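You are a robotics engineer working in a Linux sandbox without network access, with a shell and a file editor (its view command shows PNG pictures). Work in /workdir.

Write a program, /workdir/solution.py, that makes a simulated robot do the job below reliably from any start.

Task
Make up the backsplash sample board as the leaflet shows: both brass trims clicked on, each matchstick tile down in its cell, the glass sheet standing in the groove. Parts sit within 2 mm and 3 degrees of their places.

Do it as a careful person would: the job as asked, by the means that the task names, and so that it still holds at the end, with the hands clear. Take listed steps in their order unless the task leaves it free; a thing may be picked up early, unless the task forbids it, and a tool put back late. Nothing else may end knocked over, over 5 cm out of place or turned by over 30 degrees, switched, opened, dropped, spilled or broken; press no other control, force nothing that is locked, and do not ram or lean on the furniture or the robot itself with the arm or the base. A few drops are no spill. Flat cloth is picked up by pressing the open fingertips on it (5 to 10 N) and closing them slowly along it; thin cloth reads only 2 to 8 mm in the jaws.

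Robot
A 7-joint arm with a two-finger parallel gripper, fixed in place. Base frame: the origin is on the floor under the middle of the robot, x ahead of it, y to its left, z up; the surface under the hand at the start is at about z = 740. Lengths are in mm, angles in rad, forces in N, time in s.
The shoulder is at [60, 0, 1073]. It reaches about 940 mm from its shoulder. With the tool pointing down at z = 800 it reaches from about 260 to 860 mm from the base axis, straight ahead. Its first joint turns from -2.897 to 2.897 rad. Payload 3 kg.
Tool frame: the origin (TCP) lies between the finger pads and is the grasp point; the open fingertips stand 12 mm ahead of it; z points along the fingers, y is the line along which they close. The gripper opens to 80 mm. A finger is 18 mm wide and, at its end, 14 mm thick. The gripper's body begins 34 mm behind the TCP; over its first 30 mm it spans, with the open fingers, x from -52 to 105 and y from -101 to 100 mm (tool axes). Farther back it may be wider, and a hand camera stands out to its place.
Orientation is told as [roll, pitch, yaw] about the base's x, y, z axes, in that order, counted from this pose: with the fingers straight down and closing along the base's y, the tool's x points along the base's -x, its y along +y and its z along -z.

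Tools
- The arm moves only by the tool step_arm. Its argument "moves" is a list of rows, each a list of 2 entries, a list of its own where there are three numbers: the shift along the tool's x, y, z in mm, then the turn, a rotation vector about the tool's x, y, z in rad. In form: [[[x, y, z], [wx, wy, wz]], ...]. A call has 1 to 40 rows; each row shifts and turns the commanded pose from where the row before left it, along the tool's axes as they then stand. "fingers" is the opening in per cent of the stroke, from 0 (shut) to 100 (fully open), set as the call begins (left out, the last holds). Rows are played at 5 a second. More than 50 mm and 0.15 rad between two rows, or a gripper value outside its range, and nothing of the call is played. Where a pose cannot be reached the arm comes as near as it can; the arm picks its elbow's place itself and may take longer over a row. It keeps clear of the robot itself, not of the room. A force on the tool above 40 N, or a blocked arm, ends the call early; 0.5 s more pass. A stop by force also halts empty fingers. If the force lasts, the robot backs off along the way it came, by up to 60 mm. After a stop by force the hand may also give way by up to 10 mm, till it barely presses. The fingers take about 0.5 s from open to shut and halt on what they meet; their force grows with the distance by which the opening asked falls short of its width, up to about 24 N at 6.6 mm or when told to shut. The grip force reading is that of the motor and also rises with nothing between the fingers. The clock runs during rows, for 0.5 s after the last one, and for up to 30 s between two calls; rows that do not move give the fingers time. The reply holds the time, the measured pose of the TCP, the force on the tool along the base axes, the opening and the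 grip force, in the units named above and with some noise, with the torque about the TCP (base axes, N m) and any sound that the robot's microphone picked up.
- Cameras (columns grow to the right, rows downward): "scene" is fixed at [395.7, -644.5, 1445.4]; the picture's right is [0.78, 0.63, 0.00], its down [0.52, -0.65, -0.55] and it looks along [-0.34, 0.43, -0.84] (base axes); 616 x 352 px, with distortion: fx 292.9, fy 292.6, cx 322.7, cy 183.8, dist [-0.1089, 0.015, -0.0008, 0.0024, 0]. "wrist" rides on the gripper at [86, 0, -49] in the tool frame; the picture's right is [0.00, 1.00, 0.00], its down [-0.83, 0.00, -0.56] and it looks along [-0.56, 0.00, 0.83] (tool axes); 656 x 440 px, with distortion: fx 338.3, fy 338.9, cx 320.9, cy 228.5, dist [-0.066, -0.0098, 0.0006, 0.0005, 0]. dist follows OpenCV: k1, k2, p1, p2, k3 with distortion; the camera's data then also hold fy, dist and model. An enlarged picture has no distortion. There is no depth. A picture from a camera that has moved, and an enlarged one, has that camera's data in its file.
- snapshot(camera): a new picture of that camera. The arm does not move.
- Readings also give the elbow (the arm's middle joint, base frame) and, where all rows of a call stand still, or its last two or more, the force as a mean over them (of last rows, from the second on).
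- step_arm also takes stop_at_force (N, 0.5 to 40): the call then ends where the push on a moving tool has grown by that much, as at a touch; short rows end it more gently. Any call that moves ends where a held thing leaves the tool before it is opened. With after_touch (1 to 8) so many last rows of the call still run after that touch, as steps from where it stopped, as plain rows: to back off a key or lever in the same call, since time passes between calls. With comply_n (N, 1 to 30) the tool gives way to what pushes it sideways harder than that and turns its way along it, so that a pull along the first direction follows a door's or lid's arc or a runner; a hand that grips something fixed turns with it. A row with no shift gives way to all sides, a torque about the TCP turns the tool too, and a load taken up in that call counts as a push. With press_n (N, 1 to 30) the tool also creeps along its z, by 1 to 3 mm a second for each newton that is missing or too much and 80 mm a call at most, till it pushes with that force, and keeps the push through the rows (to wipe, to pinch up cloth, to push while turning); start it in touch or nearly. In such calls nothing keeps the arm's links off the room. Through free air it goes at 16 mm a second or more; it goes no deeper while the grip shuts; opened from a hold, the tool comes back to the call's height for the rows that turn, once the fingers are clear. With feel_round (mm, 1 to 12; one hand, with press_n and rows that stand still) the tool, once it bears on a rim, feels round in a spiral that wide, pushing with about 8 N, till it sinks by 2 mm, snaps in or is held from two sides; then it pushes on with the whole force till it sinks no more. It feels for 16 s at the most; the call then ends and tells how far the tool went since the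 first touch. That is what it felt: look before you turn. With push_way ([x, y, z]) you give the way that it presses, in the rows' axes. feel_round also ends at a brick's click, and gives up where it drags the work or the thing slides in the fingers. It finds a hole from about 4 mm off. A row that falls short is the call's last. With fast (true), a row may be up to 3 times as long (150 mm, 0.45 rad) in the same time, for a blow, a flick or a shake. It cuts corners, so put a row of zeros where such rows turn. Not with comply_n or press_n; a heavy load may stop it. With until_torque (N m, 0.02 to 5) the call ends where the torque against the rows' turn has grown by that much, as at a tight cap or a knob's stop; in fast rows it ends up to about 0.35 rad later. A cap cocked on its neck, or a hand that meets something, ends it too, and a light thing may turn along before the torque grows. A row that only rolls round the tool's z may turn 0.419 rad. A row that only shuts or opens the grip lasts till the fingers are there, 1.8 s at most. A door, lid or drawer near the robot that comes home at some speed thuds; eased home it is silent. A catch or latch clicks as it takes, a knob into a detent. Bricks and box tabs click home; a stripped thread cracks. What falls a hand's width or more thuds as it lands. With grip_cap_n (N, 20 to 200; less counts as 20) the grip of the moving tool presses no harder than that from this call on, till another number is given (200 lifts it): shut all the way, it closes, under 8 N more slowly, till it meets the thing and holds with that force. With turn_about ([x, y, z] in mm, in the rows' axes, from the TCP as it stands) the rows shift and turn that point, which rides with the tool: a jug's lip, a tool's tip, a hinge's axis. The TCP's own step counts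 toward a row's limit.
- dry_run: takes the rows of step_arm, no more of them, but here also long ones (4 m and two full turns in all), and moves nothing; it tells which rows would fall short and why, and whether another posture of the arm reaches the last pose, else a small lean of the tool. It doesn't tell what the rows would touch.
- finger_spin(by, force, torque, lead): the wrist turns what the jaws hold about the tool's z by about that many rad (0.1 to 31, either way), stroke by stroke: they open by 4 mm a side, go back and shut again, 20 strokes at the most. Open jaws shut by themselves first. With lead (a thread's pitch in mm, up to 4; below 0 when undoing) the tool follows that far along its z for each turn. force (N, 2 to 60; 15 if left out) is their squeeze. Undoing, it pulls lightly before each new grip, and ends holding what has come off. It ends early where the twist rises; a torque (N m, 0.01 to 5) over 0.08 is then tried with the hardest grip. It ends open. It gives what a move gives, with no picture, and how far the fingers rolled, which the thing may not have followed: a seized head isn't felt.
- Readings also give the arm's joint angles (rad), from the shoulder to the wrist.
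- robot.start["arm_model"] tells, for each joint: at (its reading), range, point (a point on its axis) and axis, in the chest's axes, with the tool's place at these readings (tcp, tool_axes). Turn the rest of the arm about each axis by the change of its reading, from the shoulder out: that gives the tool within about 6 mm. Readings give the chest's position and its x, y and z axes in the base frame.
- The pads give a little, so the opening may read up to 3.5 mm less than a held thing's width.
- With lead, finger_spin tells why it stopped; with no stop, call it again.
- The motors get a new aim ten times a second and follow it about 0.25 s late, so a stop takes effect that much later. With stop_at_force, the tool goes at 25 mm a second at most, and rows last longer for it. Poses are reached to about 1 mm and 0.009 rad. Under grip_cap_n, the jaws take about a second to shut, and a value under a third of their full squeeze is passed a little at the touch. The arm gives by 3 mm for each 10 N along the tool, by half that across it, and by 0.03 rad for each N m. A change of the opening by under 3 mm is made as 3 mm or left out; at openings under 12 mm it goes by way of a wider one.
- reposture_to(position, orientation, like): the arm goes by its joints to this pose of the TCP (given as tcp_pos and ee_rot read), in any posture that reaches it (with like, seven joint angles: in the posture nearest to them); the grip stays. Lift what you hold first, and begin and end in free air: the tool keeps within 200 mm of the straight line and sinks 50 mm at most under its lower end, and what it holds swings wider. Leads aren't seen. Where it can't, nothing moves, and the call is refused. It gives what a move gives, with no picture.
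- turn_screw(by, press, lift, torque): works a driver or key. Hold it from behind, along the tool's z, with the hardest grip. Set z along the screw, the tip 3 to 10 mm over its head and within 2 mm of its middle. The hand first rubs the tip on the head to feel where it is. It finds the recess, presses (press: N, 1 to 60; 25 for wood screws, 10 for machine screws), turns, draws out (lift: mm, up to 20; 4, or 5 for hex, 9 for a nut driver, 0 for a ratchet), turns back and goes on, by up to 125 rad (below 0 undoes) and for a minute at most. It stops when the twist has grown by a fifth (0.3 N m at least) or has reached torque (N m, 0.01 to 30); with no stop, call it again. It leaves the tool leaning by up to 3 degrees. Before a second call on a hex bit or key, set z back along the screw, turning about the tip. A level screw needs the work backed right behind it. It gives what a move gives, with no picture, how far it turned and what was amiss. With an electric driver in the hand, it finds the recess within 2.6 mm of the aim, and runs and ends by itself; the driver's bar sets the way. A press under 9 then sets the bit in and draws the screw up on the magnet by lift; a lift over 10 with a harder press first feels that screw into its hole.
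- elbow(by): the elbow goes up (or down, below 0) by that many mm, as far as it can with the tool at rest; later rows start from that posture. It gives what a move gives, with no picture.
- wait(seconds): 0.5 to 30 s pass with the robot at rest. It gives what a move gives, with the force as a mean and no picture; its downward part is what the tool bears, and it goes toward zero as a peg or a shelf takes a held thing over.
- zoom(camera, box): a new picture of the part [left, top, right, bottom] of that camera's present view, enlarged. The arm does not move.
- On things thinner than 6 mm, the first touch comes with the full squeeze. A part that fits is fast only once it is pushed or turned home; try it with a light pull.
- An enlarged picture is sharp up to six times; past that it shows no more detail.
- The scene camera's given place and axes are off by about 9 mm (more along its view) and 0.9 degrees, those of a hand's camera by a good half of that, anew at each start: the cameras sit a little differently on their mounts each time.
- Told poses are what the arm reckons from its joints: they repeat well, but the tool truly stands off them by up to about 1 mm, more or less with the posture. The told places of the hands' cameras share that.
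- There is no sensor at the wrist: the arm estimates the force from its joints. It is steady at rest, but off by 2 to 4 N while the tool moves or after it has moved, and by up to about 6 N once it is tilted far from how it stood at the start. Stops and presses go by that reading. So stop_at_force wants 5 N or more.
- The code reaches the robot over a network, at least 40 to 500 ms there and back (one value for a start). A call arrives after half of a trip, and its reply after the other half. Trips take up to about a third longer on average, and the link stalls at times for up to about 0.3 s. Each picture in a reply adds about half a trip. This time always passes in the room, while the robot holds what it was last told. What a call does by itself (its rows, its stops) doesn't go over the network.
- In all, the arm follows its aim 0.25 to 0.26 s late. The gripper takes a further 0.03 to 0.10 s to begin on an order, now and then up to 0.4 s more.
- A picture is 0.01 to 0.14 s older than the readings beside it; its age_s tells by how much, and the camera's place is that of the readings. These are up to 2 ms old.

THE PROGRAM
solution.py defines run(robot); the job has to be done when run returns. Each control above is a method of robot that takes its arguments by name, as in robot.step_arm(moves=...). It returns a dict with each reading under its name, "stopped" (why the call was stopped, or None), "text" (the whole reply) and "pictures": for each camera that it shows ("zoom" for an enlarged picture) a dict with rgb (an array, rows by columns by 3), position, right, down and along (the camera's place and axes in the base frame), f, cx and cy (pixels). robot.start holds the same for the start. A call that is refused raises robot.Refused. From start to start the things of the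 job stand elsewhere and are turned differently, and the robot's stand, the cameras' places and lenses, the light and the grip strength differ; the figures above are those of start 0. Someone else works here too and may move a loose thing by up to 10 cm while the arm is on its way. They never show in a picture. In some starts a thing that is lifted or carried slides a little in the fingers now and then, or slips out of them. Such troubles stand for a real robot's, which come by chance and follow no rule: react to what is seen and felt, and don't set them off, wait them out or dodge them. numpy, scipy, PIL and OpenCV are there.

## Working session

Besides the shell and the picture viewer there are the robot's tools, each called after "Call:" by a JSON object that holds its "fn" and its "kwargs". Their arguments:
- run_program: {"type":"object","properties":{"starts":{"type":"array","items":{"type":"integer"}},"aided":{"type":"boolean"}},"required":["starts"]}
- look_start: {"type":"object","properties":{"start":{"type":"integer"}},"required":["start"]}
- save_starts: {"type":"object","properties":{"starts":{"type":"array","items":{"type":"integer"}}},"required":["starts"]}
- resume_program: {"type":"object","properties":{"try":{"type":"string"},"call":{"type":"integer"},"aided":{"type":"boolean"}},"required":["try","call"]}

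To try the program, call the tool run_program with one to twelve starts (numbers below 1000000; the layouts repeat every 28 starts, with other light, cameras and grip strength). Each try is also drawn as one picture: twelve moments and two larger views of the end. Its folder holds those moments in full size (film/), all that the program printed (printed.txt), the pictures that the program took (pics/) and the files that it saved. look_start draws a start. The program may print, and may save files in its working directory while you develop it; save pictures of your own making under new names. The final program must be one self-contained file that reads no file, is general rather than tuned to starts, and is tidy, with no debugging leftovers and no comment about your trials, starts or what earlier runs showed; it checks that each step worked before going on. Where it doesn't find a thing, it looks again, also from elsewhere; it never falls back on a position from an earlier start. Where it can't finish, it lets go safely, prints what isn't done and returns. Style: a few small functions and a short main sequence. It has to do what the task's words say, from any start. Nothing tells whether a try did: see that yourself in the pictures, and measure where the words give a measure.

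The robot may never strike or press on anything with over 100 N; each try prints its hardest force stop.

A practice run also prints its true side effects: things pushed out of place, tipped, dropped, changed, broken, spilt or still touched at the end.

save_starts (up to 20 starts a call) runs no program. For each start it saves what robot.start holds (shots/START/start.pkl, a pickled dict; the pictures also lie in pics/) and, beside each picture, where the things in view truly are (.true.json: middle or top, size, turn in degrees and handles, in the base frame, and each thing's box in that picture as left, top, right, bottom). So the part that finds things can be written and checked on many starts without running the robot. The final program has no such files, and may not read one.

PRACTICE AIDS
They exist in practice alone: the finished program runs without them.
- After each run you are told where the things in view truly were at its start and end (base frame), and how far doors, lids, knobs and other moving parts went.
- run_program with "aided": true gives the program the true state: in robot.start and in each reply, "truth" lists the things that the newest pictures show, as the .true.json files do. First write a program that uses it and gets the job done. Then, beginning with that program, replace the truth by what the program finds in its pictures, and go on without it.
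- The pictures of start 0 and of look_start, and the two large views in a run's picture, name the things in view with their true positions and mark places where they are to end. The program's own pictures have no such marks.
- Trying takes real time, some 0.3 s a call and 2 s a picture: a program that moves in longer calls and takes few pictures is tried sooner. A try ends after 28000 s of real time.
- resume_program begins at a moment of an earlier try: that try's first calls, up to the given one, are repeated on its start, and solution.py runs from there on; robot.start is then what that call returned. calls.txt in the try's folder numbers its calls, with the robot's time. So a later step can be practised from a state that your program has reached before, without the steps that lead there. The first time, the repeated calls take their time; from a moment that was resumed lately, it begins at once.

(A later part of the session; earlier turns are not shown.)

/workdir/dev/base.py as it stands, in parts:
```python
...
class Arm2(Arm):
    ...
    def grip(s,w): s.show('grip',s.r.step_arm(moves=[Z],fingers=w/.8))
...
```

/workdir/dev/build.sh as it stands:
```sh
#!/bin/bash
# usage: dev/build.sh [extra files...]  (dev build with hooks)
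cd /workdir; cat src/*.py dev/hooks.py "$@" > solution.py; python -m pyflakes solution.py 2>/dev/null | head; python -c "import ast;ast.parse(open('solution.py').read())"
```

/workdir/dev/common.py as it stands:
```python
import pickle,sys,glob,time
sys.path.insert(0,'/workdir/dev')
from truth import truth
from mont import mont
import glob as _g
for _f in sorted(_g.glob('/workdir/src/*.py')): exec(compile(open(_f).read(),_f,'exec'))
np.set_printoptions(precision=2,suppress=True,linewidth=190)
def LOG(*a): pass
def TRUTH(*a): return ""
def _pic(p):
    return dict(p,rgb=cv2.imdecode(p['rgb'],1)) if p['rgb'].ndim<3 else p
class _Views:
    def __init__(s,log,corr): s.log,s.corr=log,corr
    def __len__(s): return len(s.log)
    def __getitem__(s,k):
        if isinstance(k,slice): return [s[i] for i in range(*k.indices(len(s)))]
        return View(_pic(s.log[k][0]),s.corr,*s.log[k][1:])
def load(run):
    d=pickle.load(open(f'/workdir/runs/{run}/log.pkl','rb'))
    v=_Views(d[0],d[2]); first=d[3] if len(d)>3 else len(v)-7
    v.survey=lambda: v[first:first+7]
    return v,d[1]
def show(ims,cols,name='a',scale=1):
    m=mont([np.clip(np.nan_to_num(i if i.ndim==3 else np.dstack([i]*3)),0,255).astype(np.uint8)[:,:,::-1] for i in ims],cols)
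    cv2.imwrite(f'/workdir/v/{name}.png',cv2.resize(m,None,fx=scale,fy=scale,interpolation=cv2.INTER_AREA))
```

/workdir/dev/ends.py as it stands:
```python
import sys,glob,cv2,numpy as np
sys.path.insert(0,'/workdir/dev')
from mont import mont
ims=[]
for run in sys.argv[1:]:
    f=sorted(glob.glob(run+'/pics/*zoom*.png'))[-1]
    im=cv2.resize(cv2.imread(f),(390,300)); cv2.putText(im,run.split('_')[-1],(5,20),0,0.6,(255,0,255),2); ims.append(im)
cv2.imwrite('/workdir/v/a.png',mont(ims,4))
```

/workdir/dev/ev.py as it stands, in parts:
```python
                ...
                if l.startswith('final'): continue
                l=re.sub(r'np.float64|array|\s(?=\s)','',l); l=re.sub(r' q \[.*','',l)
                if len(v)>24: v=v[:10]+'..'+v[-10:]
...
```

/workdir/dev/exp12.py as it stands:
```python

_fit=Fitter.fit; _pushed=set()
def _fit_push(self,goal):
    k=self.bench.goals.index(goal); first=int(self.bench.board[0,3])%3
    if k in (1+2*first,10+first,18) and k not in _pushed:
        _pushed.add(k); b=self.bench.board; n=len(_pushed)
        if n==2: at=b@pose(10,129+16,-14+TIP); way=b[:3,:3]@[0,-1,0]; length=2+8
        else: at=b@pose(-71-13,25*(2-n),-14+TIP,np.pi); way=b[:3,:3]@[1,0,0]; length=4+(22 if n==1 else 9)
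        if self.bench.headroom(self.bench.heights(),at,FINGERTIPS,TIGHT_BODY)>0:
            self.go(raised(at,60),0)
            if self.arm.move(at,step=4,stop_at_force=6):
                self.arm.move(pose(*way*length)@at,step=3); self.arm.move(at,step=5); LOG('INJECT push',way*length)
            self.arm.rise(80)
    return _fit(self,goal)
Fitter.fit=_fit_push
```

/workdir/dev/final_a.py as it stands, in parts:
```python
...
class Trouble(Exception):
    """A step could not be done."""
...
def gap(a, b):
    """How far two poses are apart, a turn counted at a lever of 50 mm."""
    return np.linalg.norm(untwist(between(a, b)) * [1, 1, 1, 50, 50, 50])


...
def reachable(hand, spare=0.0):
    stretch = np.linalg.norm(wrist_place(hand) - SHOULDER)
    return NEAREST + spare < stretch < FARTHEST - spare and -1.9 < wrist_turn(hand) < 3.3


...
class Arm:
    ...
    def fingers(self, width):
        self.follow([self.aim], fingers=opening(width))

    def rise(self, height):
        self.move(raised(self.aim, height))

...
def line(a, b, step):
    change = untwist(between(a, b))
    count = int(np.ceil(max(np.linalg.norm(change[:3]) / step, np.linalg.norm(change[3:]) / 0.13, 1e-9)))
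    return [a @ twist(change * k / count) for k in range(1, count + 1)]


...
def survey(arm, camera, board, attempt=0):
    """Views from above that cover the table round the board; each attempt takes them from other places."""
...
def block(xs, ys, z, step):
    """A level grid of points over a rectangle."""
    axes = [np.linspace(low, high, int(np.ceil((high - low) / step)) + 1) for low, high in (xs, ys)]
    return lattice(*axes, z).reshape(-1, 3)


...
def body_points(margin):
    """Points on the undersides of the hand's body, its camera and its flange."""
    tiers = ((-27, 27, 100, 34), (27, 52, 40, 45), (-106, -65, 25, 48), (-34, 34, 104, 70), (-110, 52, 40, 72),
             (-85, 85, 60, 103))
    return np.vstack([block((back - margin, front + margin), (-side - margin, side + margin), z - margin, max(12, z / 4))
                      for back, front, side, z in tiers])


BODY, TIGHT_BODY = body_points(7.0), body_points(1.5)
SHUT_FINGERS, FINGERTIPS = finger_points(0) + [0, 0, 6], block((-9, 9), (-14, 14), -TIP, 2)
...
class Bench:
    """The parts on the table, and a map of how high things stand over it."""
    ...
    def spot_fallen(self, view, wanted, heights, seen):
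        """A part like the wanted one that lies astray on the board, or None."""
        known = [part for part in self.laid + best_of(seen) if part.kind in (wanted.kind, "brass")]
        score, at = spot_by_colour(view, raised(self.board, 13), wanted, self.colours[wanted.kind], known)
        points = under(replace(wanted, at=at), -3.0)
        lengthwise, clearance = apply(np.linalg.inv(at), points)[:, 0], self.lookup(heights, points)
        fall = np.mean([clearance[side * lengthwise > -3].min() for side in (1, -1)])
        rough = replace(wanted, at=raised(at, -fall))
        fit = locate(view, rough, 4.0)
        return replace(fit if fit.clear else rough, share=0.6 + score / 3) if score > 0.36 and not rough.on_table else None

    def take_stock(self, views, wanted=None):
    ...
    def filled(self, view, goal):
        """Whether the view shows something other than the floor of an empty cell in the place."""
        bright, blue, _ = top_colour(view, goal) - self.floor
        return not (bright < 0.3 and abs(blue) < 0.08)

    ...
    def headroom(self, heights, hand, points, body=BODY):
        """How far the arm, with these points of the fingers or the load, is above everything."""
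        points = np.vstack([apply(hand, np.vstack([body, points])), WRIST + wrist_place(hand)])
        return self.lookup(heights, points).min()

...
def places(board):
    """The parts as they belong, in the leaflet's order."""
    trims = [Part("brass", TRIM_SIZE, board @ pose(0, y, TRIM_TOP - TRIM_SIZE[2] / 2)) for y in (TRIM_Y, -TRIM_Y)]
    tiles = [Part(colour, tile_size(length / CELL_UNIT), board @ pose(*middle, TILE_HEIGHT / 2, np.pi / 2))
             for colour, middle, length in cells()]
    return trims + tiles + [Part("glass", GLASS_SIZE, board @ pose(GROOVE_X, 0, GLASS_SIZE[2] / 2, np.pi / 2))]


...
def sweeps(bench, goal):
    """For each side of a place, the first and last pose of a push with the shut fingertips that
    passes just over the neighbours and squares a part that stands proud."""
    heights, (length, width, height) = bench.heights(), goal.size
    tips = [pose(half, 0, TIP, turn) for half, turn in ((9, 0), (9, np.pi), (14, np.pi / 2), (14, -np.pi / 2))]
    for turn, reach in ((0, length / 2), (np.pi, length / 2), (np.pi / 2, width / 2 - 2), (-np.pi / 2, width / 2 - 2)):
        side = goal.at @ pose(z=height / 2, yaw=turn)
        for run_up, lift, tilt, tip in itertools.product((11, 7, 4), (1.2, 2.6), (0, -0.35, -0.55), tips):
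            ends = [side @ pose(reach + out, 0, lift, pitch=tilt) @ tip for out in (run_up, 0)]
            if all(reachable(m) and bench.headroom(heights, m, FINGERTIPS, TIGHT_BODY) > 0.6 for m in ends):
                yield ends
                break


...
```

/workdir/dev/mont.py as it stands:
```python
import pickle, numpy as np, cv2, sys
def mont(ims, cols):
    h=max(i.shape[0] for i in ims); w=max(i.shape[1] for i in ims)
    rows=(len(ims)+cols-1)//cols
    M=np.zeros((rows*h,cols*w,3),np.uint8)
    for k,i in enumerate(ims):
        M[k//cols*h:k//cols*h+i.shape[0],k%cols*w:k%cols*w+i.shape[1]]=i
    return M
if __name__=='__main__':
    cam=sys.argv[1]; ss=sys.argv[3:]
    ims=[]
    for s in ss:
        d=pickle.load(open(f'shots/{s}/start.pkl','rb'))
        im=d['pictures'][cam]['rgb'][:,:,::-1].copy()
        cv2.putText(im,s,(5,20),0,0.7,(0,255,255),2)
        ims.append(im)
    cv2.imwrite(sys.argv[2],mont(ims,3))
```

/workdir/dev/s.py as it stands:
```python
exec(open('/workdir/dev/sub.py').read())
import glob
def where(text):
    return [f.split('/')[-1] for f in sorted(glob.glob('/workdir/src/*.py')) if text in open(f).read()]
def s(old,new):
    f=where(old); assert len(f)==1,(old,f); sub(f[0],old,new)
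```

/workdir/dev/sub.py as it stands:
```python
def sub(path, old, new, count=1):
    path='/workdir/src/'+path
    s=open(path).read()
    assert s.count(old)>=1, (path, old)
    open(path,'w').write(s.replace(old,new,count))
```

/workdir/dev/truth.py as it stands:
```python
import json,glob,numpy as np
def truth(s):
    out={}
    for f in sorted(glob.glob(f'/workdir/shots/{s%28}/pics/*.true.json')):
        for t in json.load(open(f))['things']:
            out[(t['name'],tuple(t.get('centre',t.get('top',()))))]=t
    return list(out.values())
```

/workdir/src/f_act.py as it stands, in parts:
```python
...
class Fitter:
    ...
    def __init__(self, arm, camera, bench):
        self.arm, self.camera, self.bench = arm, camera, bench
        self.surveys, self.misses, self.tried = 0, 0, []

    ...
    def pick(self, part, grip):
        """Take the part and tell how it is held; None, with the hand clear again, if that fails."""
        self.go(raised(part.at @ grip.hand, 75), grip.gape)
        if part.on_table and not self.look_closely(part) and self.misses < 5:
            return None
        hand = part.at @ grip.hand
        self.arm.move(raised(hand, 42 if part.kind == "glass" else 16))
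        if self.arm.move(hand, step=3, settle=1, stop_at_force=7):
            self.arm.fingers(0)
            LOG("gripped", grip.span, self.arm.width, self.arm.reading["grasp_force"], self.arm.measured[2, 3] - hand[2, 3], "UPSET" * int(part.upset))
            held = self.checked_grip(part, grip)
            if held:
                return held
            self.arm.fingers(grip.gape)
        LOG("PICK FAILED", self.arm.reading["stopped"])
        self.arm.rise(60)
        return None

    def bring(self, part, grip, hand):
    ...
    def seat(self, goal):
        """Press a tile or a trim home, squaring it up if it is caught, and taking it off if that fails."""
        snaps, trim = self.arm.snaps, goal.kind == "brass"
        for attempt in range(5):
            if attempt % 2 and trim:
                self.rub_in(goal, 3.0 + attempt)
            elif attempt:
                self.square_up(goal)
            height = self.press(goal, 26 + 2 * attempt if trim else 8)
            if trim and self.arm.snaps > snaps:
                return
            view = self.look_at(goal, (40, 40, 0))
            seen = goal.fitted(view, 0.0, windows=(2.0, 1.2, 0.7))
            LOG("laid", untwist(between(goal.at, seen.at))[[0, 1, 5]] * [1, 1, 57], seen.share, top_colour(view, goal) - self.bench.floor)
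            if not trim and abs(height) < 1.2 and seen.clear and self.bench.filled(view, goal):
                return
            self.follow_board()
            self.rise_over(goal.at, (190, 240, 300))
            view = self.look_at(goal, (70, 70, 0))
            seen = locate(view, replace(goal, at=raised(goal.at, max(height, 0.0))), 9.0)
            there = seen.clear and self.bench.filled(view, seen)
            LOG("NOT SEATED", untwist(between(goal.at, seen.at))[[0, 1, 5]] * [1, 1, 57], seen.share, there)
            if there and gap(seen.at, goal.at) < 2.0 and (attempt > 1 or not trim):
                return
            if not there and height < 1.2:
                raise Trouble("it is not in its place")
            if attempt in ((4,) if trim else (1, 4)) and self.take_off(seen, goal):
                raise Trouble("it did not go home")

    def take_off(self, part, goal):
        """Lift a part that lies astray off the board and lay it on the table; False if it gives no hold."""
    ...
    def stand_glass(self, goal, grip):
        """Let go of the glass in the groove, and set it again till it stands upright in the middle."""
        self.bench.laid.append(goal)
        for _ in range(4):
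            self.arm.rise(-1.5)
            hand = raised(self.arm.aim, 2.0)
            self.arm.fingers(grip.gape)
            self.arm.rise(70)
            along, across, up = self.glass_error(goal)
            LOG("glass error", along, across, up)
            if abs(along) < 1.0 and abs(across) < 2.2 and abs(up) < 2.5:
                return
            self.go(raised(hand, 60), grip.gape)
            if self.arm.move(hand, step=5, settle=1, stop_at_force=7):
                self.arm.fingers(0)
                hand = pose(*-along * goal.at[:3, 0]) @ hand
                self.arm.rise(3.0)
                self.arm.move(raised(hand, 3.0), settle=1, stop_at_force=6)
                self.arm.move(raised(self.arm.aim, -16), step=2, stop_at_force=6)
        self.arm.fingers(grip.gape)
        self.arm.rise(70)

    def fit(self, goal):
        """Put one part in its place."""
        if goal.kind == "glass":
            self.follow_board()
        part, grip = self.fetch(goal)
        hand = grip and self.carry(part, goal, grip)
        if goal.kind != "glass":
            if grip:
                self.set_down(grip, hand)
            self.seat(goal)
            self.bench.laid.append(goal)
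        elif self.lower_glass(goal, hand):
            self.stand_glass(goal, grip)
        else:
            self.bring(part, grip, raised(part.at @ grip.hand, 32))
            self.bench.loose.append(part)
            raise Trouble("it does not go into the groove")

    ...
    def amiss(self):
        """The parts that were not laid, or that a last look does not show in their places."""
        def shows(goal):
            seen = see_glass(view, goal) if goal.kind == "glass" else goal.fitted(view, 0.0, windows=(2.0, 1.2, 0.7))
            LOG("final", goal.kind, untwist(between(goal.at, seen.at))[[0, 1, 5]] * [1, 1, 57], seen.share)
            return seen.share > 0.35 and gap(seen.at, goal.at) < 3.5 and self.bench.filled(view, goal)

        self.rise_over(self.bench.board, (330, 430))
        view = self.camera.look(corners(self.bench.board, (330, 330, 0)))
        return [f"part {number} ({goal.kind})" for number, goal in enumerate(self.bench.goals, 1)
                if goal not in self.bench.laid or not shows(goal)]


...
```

```bash
cd /workdir; python dev/ev.py runs/043_start*; for r in runs/043_start*; do echo $r; grep -E "INJECT|BOARD MOVED|glass error|limit at 40| snap " $r/log.txt | cut -c1-60 | tr '\n' ';'; echo; done; python dev/ev.py 043_start257015:1 70 | cut -c1-130 | grep -v sweep | head -50; python dev/ends.py runs/043_start*
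```

```text
043_start257015 0:pf 1:ns5,sl2,sw8,inj,bm 5:ns,sw4,inj,bm 7:SLID 8:sl 12:ns,f40,sw4,inj,bm 16:sl 18:f40,ge2,inj,bm
043_start492970 1:rp 3:ns2,tr,lo,f40,sw4,inj,bm 4:rp 10:ns,tr,slip2,sw4,inj,bm 13:SLID 15:hn 18:f40,ge,inj,bm
043_start853728 3:ns2,tr,sl,lo2,f40,sw4,up2,inj,bm 4:SLID 10:sl 14:sl 15:sl 17:sl,rp 18:f40,ge,inj,bm
runs/043_start257015
  EVENT 57 115.4 snap stopped in row 12: the force on the to;INJECT push [26.  0.  0.];BOARD MOVED;INJECT push [ -0.19 -10.     0.  ];BOARD MOVED;  EVENT 424 801.6 None stopped in row 5: the force on the to;INJECT push [13.  -0.2  0. ];BOARD MOVED;  EVENT 577 1088.3 None stopped in row 5: the force on the t;INJECT push [13.   -0.13  0.  ];BOARD MOVED;glass error -1.15 0.34 0.32;glass error 0.08 0.28 0.45;
runs/043_start492970
  EVENT 46 90.7 snap stopped in row 13: the force on the too;  EVENT 65 127.8 snap stopped in row 13: the force on the to;  EVENT 87 167.2 None stopped in row 9: the force on the too;INJECT push [26.  0.  0.];BOARD MOVED;INJECT push [ -0.13 -10.     0.  ];BOARD MOVED;  EVENT 496 838.6 None stopped in row 5: the force on the to;INJECT push [13.   -0.14  0.  ];BOARD MOVED;glass error -0.39 -0.11 -0.2;
runs/043_start853728
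  EVENT 46 103.7 snap stopped in row 12: the force on the to;  EVENT 63 135.6 snap stopped in row 13: the force on the to;  EVENT 85 180.0 None stopped in row 5: the force on the too;INJECT push [26.   -0.04  0.  ];BOARD MOVED;  EVENT 490 952.6 None stopped in row 5: the force on the to;INJECT push [13.   -0.07  0.  ];BOARD MOVED;glass error -0.66 -0.29 -0.46;
043_start257015 ===== 1 brass 115.6 call 58
INJECT push [26. 0. 0.]
grip [651.08 358.74] 691.43 [0. 0.] 13.8 27.8 turn 0.78
v20 hover brass [0.16 0.42 0.09] 0.96 0
gripped 13.8 13.5 33.1 -0.97
v21 in hand [ 0.15 0.03 -12.28] [ 0.15 0.03 -1.85] 1.0 0.64 0.98
v22 in hand [ -0.48 0.14 -11.9 ] [-0.63 0.11 0.39] 0.93 0.81 0.95
down [-0.08 -0.33 -0.11] 784.69 [0.4, -0.9, 0.3] False
pressed 4.38 [0.1, -0.6, 0.7] 1 tilt 0.0
v23 laid [-0.27 0.44 0.16] 0.73 [ 0.52 -0.69 0.08]
v24 board now [19.85 -0.54 -1.22] 0.99 3
v25 board now [19.57 -0.43 -1.1 ] 0.95 2
BOARD MOVED
v26 NOT SEATED [-9.46 0.14 0.77] 0.68 True
slide [ 599.86 -165.72 785.2 ] 564.72 by [ 0. -0. -1.2] turn -1.18 tilt 0.0 refused 0
touched True 4.94 [0.13 0.52 5.04] [-1.3, -1.0, 0.6]
slid [0.1, -3.4, 2.6] None
pressed 4.94 [-0.9, 0.8, 2.8] 1 tilt 0.0
v27 laid [2.3 1.01 0.12] 0.46 [ 0.26 -0.68 0.07]
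v28 board now [0.23 0.22 0.01] 0.99 2
v29 board now [ 0.01 -0.11 0.01] 0.97 2
v30 NOT SEATED [-9.84 -0.15 0.62] 0.68 True
pressed 5.28 [0.1, -1.6, 1.8] 1 tilt 0.0
v31 laid [2.16 0.64 1.07] 0.48 [ 0.45 -0.69 0.07]
v32 board now [-0.13 -0.2 0.08] 1.0 1
v33 board now [-0.04 0.09 0.02] 0.95 2
v34 NOT SEATED [-10.07 0.06 0.56] 0.7 True
slide [ 599.86 -165.72 785.2 ] 564.72 by [ 0. -0. -1.2] turn -1.18 tilt 0.0 refused 0
touched True 4.94 [0.2 0.02 4.88] [0.4, -1.1, 0.0]
slid [1.5, -1.0, 6.1] None
pressed 4.68 [0.2, -0.5, 2.8] 1 tilt 0.0
v35 laid [0.52 0.45 0.96] 0.43 [ 0.4 -0.68 0.07]
v36 board now [ 0.09 -0.17 0.04] 1.0 1
v37 board now [-0.06 -0.09 0. ] 0.96 2
v38 NOT SEATED [-5.29 0.15 0.54] 0.72 True
pressed 4.97 [-1.5, 1.1, 4.5] 1 tilt 0.0
v39 laid [0.7 0.26 1. ] 0.43 [ 0.45 -0.68 0.07]
v40 board now [ 0.13 -0.3 -0.07] 1.0 1
v41 board now [ 0.15 -0.09 0.01] 0.96 2
v42 NOT SEATED [-9.89 -0.06 0.89] 0.7 True
```

View /workdir/v/a.png

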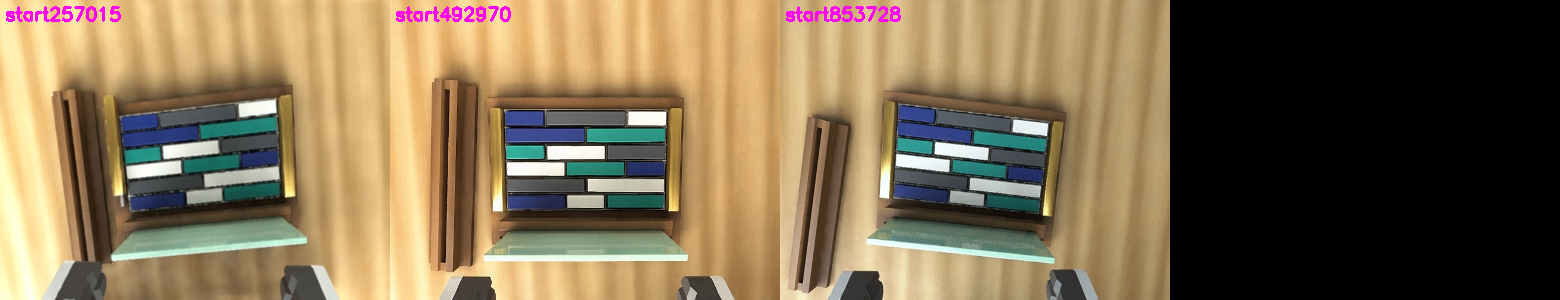

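```bash
cd /workdir; cat > /tmp/p8.py <<'EOF'
exec(open('/workdir/dev/s.py').read())
s('itertools.product((11, 7, 4), (1.2, 2.6), (0, -0.35, -0.55), tips):','itertools.product((26, 11, 7, 4), (1.2, 2.6), (0, -0.35, -0.55), tips):')
s('''            if all(reachable(m) and bench.headroom(heights, m, FINGERTIPS, TIGHT_BODY) > 0.6 for m in ends):
''','''            if all(reachable(m) and bench.headroom(heights, m, FINGERTIPS, TIGHT_BODY) > 0.6
                   for m in ends[:1] + line(*ends, 9)):
''')
s('''        """Press a tile or a trim home, squaring it up if it is caught, and taking it off if that fails."""
''','''        """Press a tile or a trim home, squaring it up if it is caught, and taking it off if that fails.
        False if it stays stuck."""
''')
s('''            if trim and self.arm.snaps > snaps:
                return
''','''            if trim and self.arm.snaps > snaps:
                return True
''')
s('''self.bench.filled(view, goal):
                return
''','''self.bench.filled(view, goal):
                return True
''')
s('''(attempt > 1 or not trim):
                return
''','''(attempt > 1 or not trim):
                return True
''')
s('''                raise Trouble("it did not go home")
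''','''                raise Trouble("it did not go home")
        return False
''')
s('''        """Let go of the glass in the groove, and set it again till it stands upright in the middle."""
''','''        """Let go of the glass in the groove, and set it again till it stands upright in the middle.
        False if it will not."""
''')
s('''abs(up) < 2.5:
                return
''','''abs(up) < 2.5:
                return True
''')
s('''        self.arm.fingers(grip.gape)
        self.arm.rise(70)

    def fit(''','''        self.arm.fingers(grip.gape)
        self.arm.rise(70)
        return False

    def fit(''')
s('''        """Put one part in its place."""
''','''        """Put one part in its place, and note whether it is properly home."""
''')
s('''            self.seat(goal)
''','''            self.home[goal] = self.seat(goal)
''')
s('''            self.stand_glass(goal, grip)
''','''            self.home[goal] = self.stand_glass(goal, grip)
''')
s('self.surveys, self.misses, self.tried = 0, 0, []','self.surveys, self.misses, self.tried, self.home = 0, 0, [], {}')
s('''        """The parts that were not laid, or that a last look does not show in their places."""''','''        """The parts that did not go home, or that a last look does not show in their places."""''')
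s('if goal not in self.bench.laid or not shows(goal)]','if not (self.home.get(goal) and shows(goal))]')
s('''    return np.vstack([block((back - margin, front + margin), (-side - margin, side + margin), z - margin, max(12, z / 4))
                      for back, front, side, z in tiers])
''','''    return np.vstack([block((back - margin, front + margin), (-side - margin, side + margin), z - margin,
                            max(12, z / 4)) for back, front, side, z in tiers])
''')
s('''        return replace(fit if fit.clear else rough, share=0.6 + score / 3) if score > 0.36 and not rough.on_table else None
''','''        if score < 0.36 or rough.on_table:
            return None
        return replace(fit if fit.clear else rough, share=0.6 + score / 3)
''')
EOF
python /tmp/p8.py; dev/build.sh dev/exp12.py; cat > /tmp/t.py <<'EOF'
exec(open('/workdir/dev/common.py').read())
views,board=load('043_start257015'); b=Bench(board,views.survey())
for k,g in enumerate(b.goals[:-1]):
    t=time.time(); S=list(sweeps(b,g)); print(k,[(round(gap(a,c)),round(np.arccos(min(1,a[2,2])),2),round(a[2,3]-761,1)) for a,c in S],'%.1f'%(time.time()-t)); b.laid.append(g)
EOF
python /tmp/t.py | sed 's/np.float64//g; s/[()]//g'
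```

```text
0 [4, 0.55, 29.7, 26, 0.0, 25.4, 26, 0.0, 25.4, 26, 0.0, 25.4] 0.0
1 [4, 0.55, 32.3, 26, 0.0, 25.4, 26, 0.0, 25.4, 26, 0.35, 27.7] 0.0
2 [26, 0.0, 25.0, 26, 0.0, 23.6, 26, 0.0, 23.6, 7, 0.55, 27.9] 0.0
3 [26, 0.0, 23.6, 26, 0.0, 23.6, 26, 0.0, 23.6, 7, 0.55, 27.9] 0.0
4 [26, 0.0, 23.6, 26, 0.35, 27.3, 26, 0.0, 23.6, 7, 0.55, 27.9] 0.0
5 [26, 0.0, 25.0, 26, 0.0, 23.6, 26, 0.0, 23.6, 26, 0.55, 27.9] 0.0
6 [26, 0.0, 23.6, 26, 0.35, 27.3, 26, 0.0, 23.6, 26, 0.55, 27.9] 0.0
7 [26, 0.0, 25.0, 26, 0.0, 23.6, 26, 0.0, 23.6, 26, 0.0, 23.6] 0.0
8 [26, 0.0, 23.6, 26, 0.0, 23.6, 26, 0.0, 23.6, 26, 0.0, 23.6] 0.0
9 [26, 0.0, 23.6, 26, 0.35, 27.3, 26, 0.0, 23.6, 26, 0.0, 23.6] 0.0
10 [26, 0.0, 25.0, 26, 0.0, 23.6, 26, 0.0, 23.6, 26, 0.0, 23.6] 0.0
11 [26, 0.0, 23.6, 26, 0.0, 23.6, 26, 0.0, 23.6, 26, 0.0, 23.6] 0.0
12 [26, 0.0, 23.6, 26, 0.35, 27.3, 26, 0.0, 23.6, 26, 0.0, 23.6] 0.0
13 [26, 0.0, 25.0, 26, 0.0, 23.6, 26, 0.0, 23.6, 26, 0.0, 23.6] 0.0
14 [26, 0.0, 23.6, 26, 0.35, 27.3, 26, 0.0, 23.6, 26, 0.0, 23.6] 0.0
15 [26, 0.0, 25.0, 26, 0.0, 23.6, 26, 0.0, 23.6, 26, 0.0, 23.6] 0.0
16 [26, 0.0, 23.6, 26, 0.0, 23.6, 26, 0.0, 23.6, 26, 0.0, 23.6] 0.0
17 [26, 0.0, 23.6, 26, 0.35, 27.3, 26, 0.0, 23.6, 26, 0.0, 23.6] 0.0
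```

```bash
cd /workdir && ls && wc -l src/*.py solution.py && cat dev/build.sh && cat dev/final.py && cat dev/exp12.py
```

```text
dev
pics
runs
shots
solution.py
src
start0
v
   499 src/a_core.py
    81 src/b_look.py
   219 src/c_see.py
   200 src/d_bench.py
   162 src/e_plan.py
   457 src/f_act.py
  1685 solution.py
  3303 total
#!/bin/bash
# usage: dev/build.sh [extra files...]  (dev build with hooks)
cd /workdir; cat src/*.py dev/hooks.py "$@" > solution.py; python -m pyflakes solution.py 2>/dev/null | head; python -c "import ast;ast.parse(open('solution.py').read())"
import glob,re,ast
src=''.join(open(f).read() for f in sorted(glob.glob('/workdir/src/*.py')))
out=''.join(l for l in src.splitlines(True) if not re.match(r'\s*LOG\(',l))
ast.parse(out); assert not re.search(r'LOG|TRUTH|_CALLS|open\(',out)
open('/workdir/solution.py','w').write(out)
L=out.splitlines(); print(len(L),'lines'); [print(i+1,len(l)) for i,l in enumerate(L) if len(l)>120]
tree=ast.parse(out); names=[n.name for n in ast.walk(tree) if isinstance(n,(ast.FunctionDef,ast.ClassDef))]+re.findall(r'\b[A-Z][A-Z_]{2,}\b',out)
print('unused:',sorted({n for n in names if len(re.findall(r'\b'+n+r'\b',out))<2}))

_fit=Fitter.fit; _pushed=set()
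def _fit_push(self,goal):
    k=self.bench.goals.index(goal); first=int(self.bench.board[0,3])%3
    if k in (1+2*first,10+first,18) and k not in _pushed:
        _pushed.add(k); b=self.bench.board; n=len(_pushed)
        if n==2: at=b@pose(10,129+16,-14+TIP); way=b[:3,:3]@[0,-1,0]; length=2+8
        else: at=b@pose(-71-13,25*(2-n),-14+TIP,np.pi); way=b[:3,:3]@[1,0,0]; length=4+(22 if n==1 else 9)
        if self.bench.headroom(self.bench.heights(),at,FINGERTIPS,TIGHT_BODY)>0:
            self.go(raised(at,60),0)
            if self.arm.move(at,step=4,stop_at_force=6):
                self.arm.move(pose(*way*length)@at,step=3); self.arm.move(at,step=5); LOG('INJECT push',way*length)
            self.arm.rise(80)
    return _fit(self,goal)
Fitter.fit=_fit_push
```

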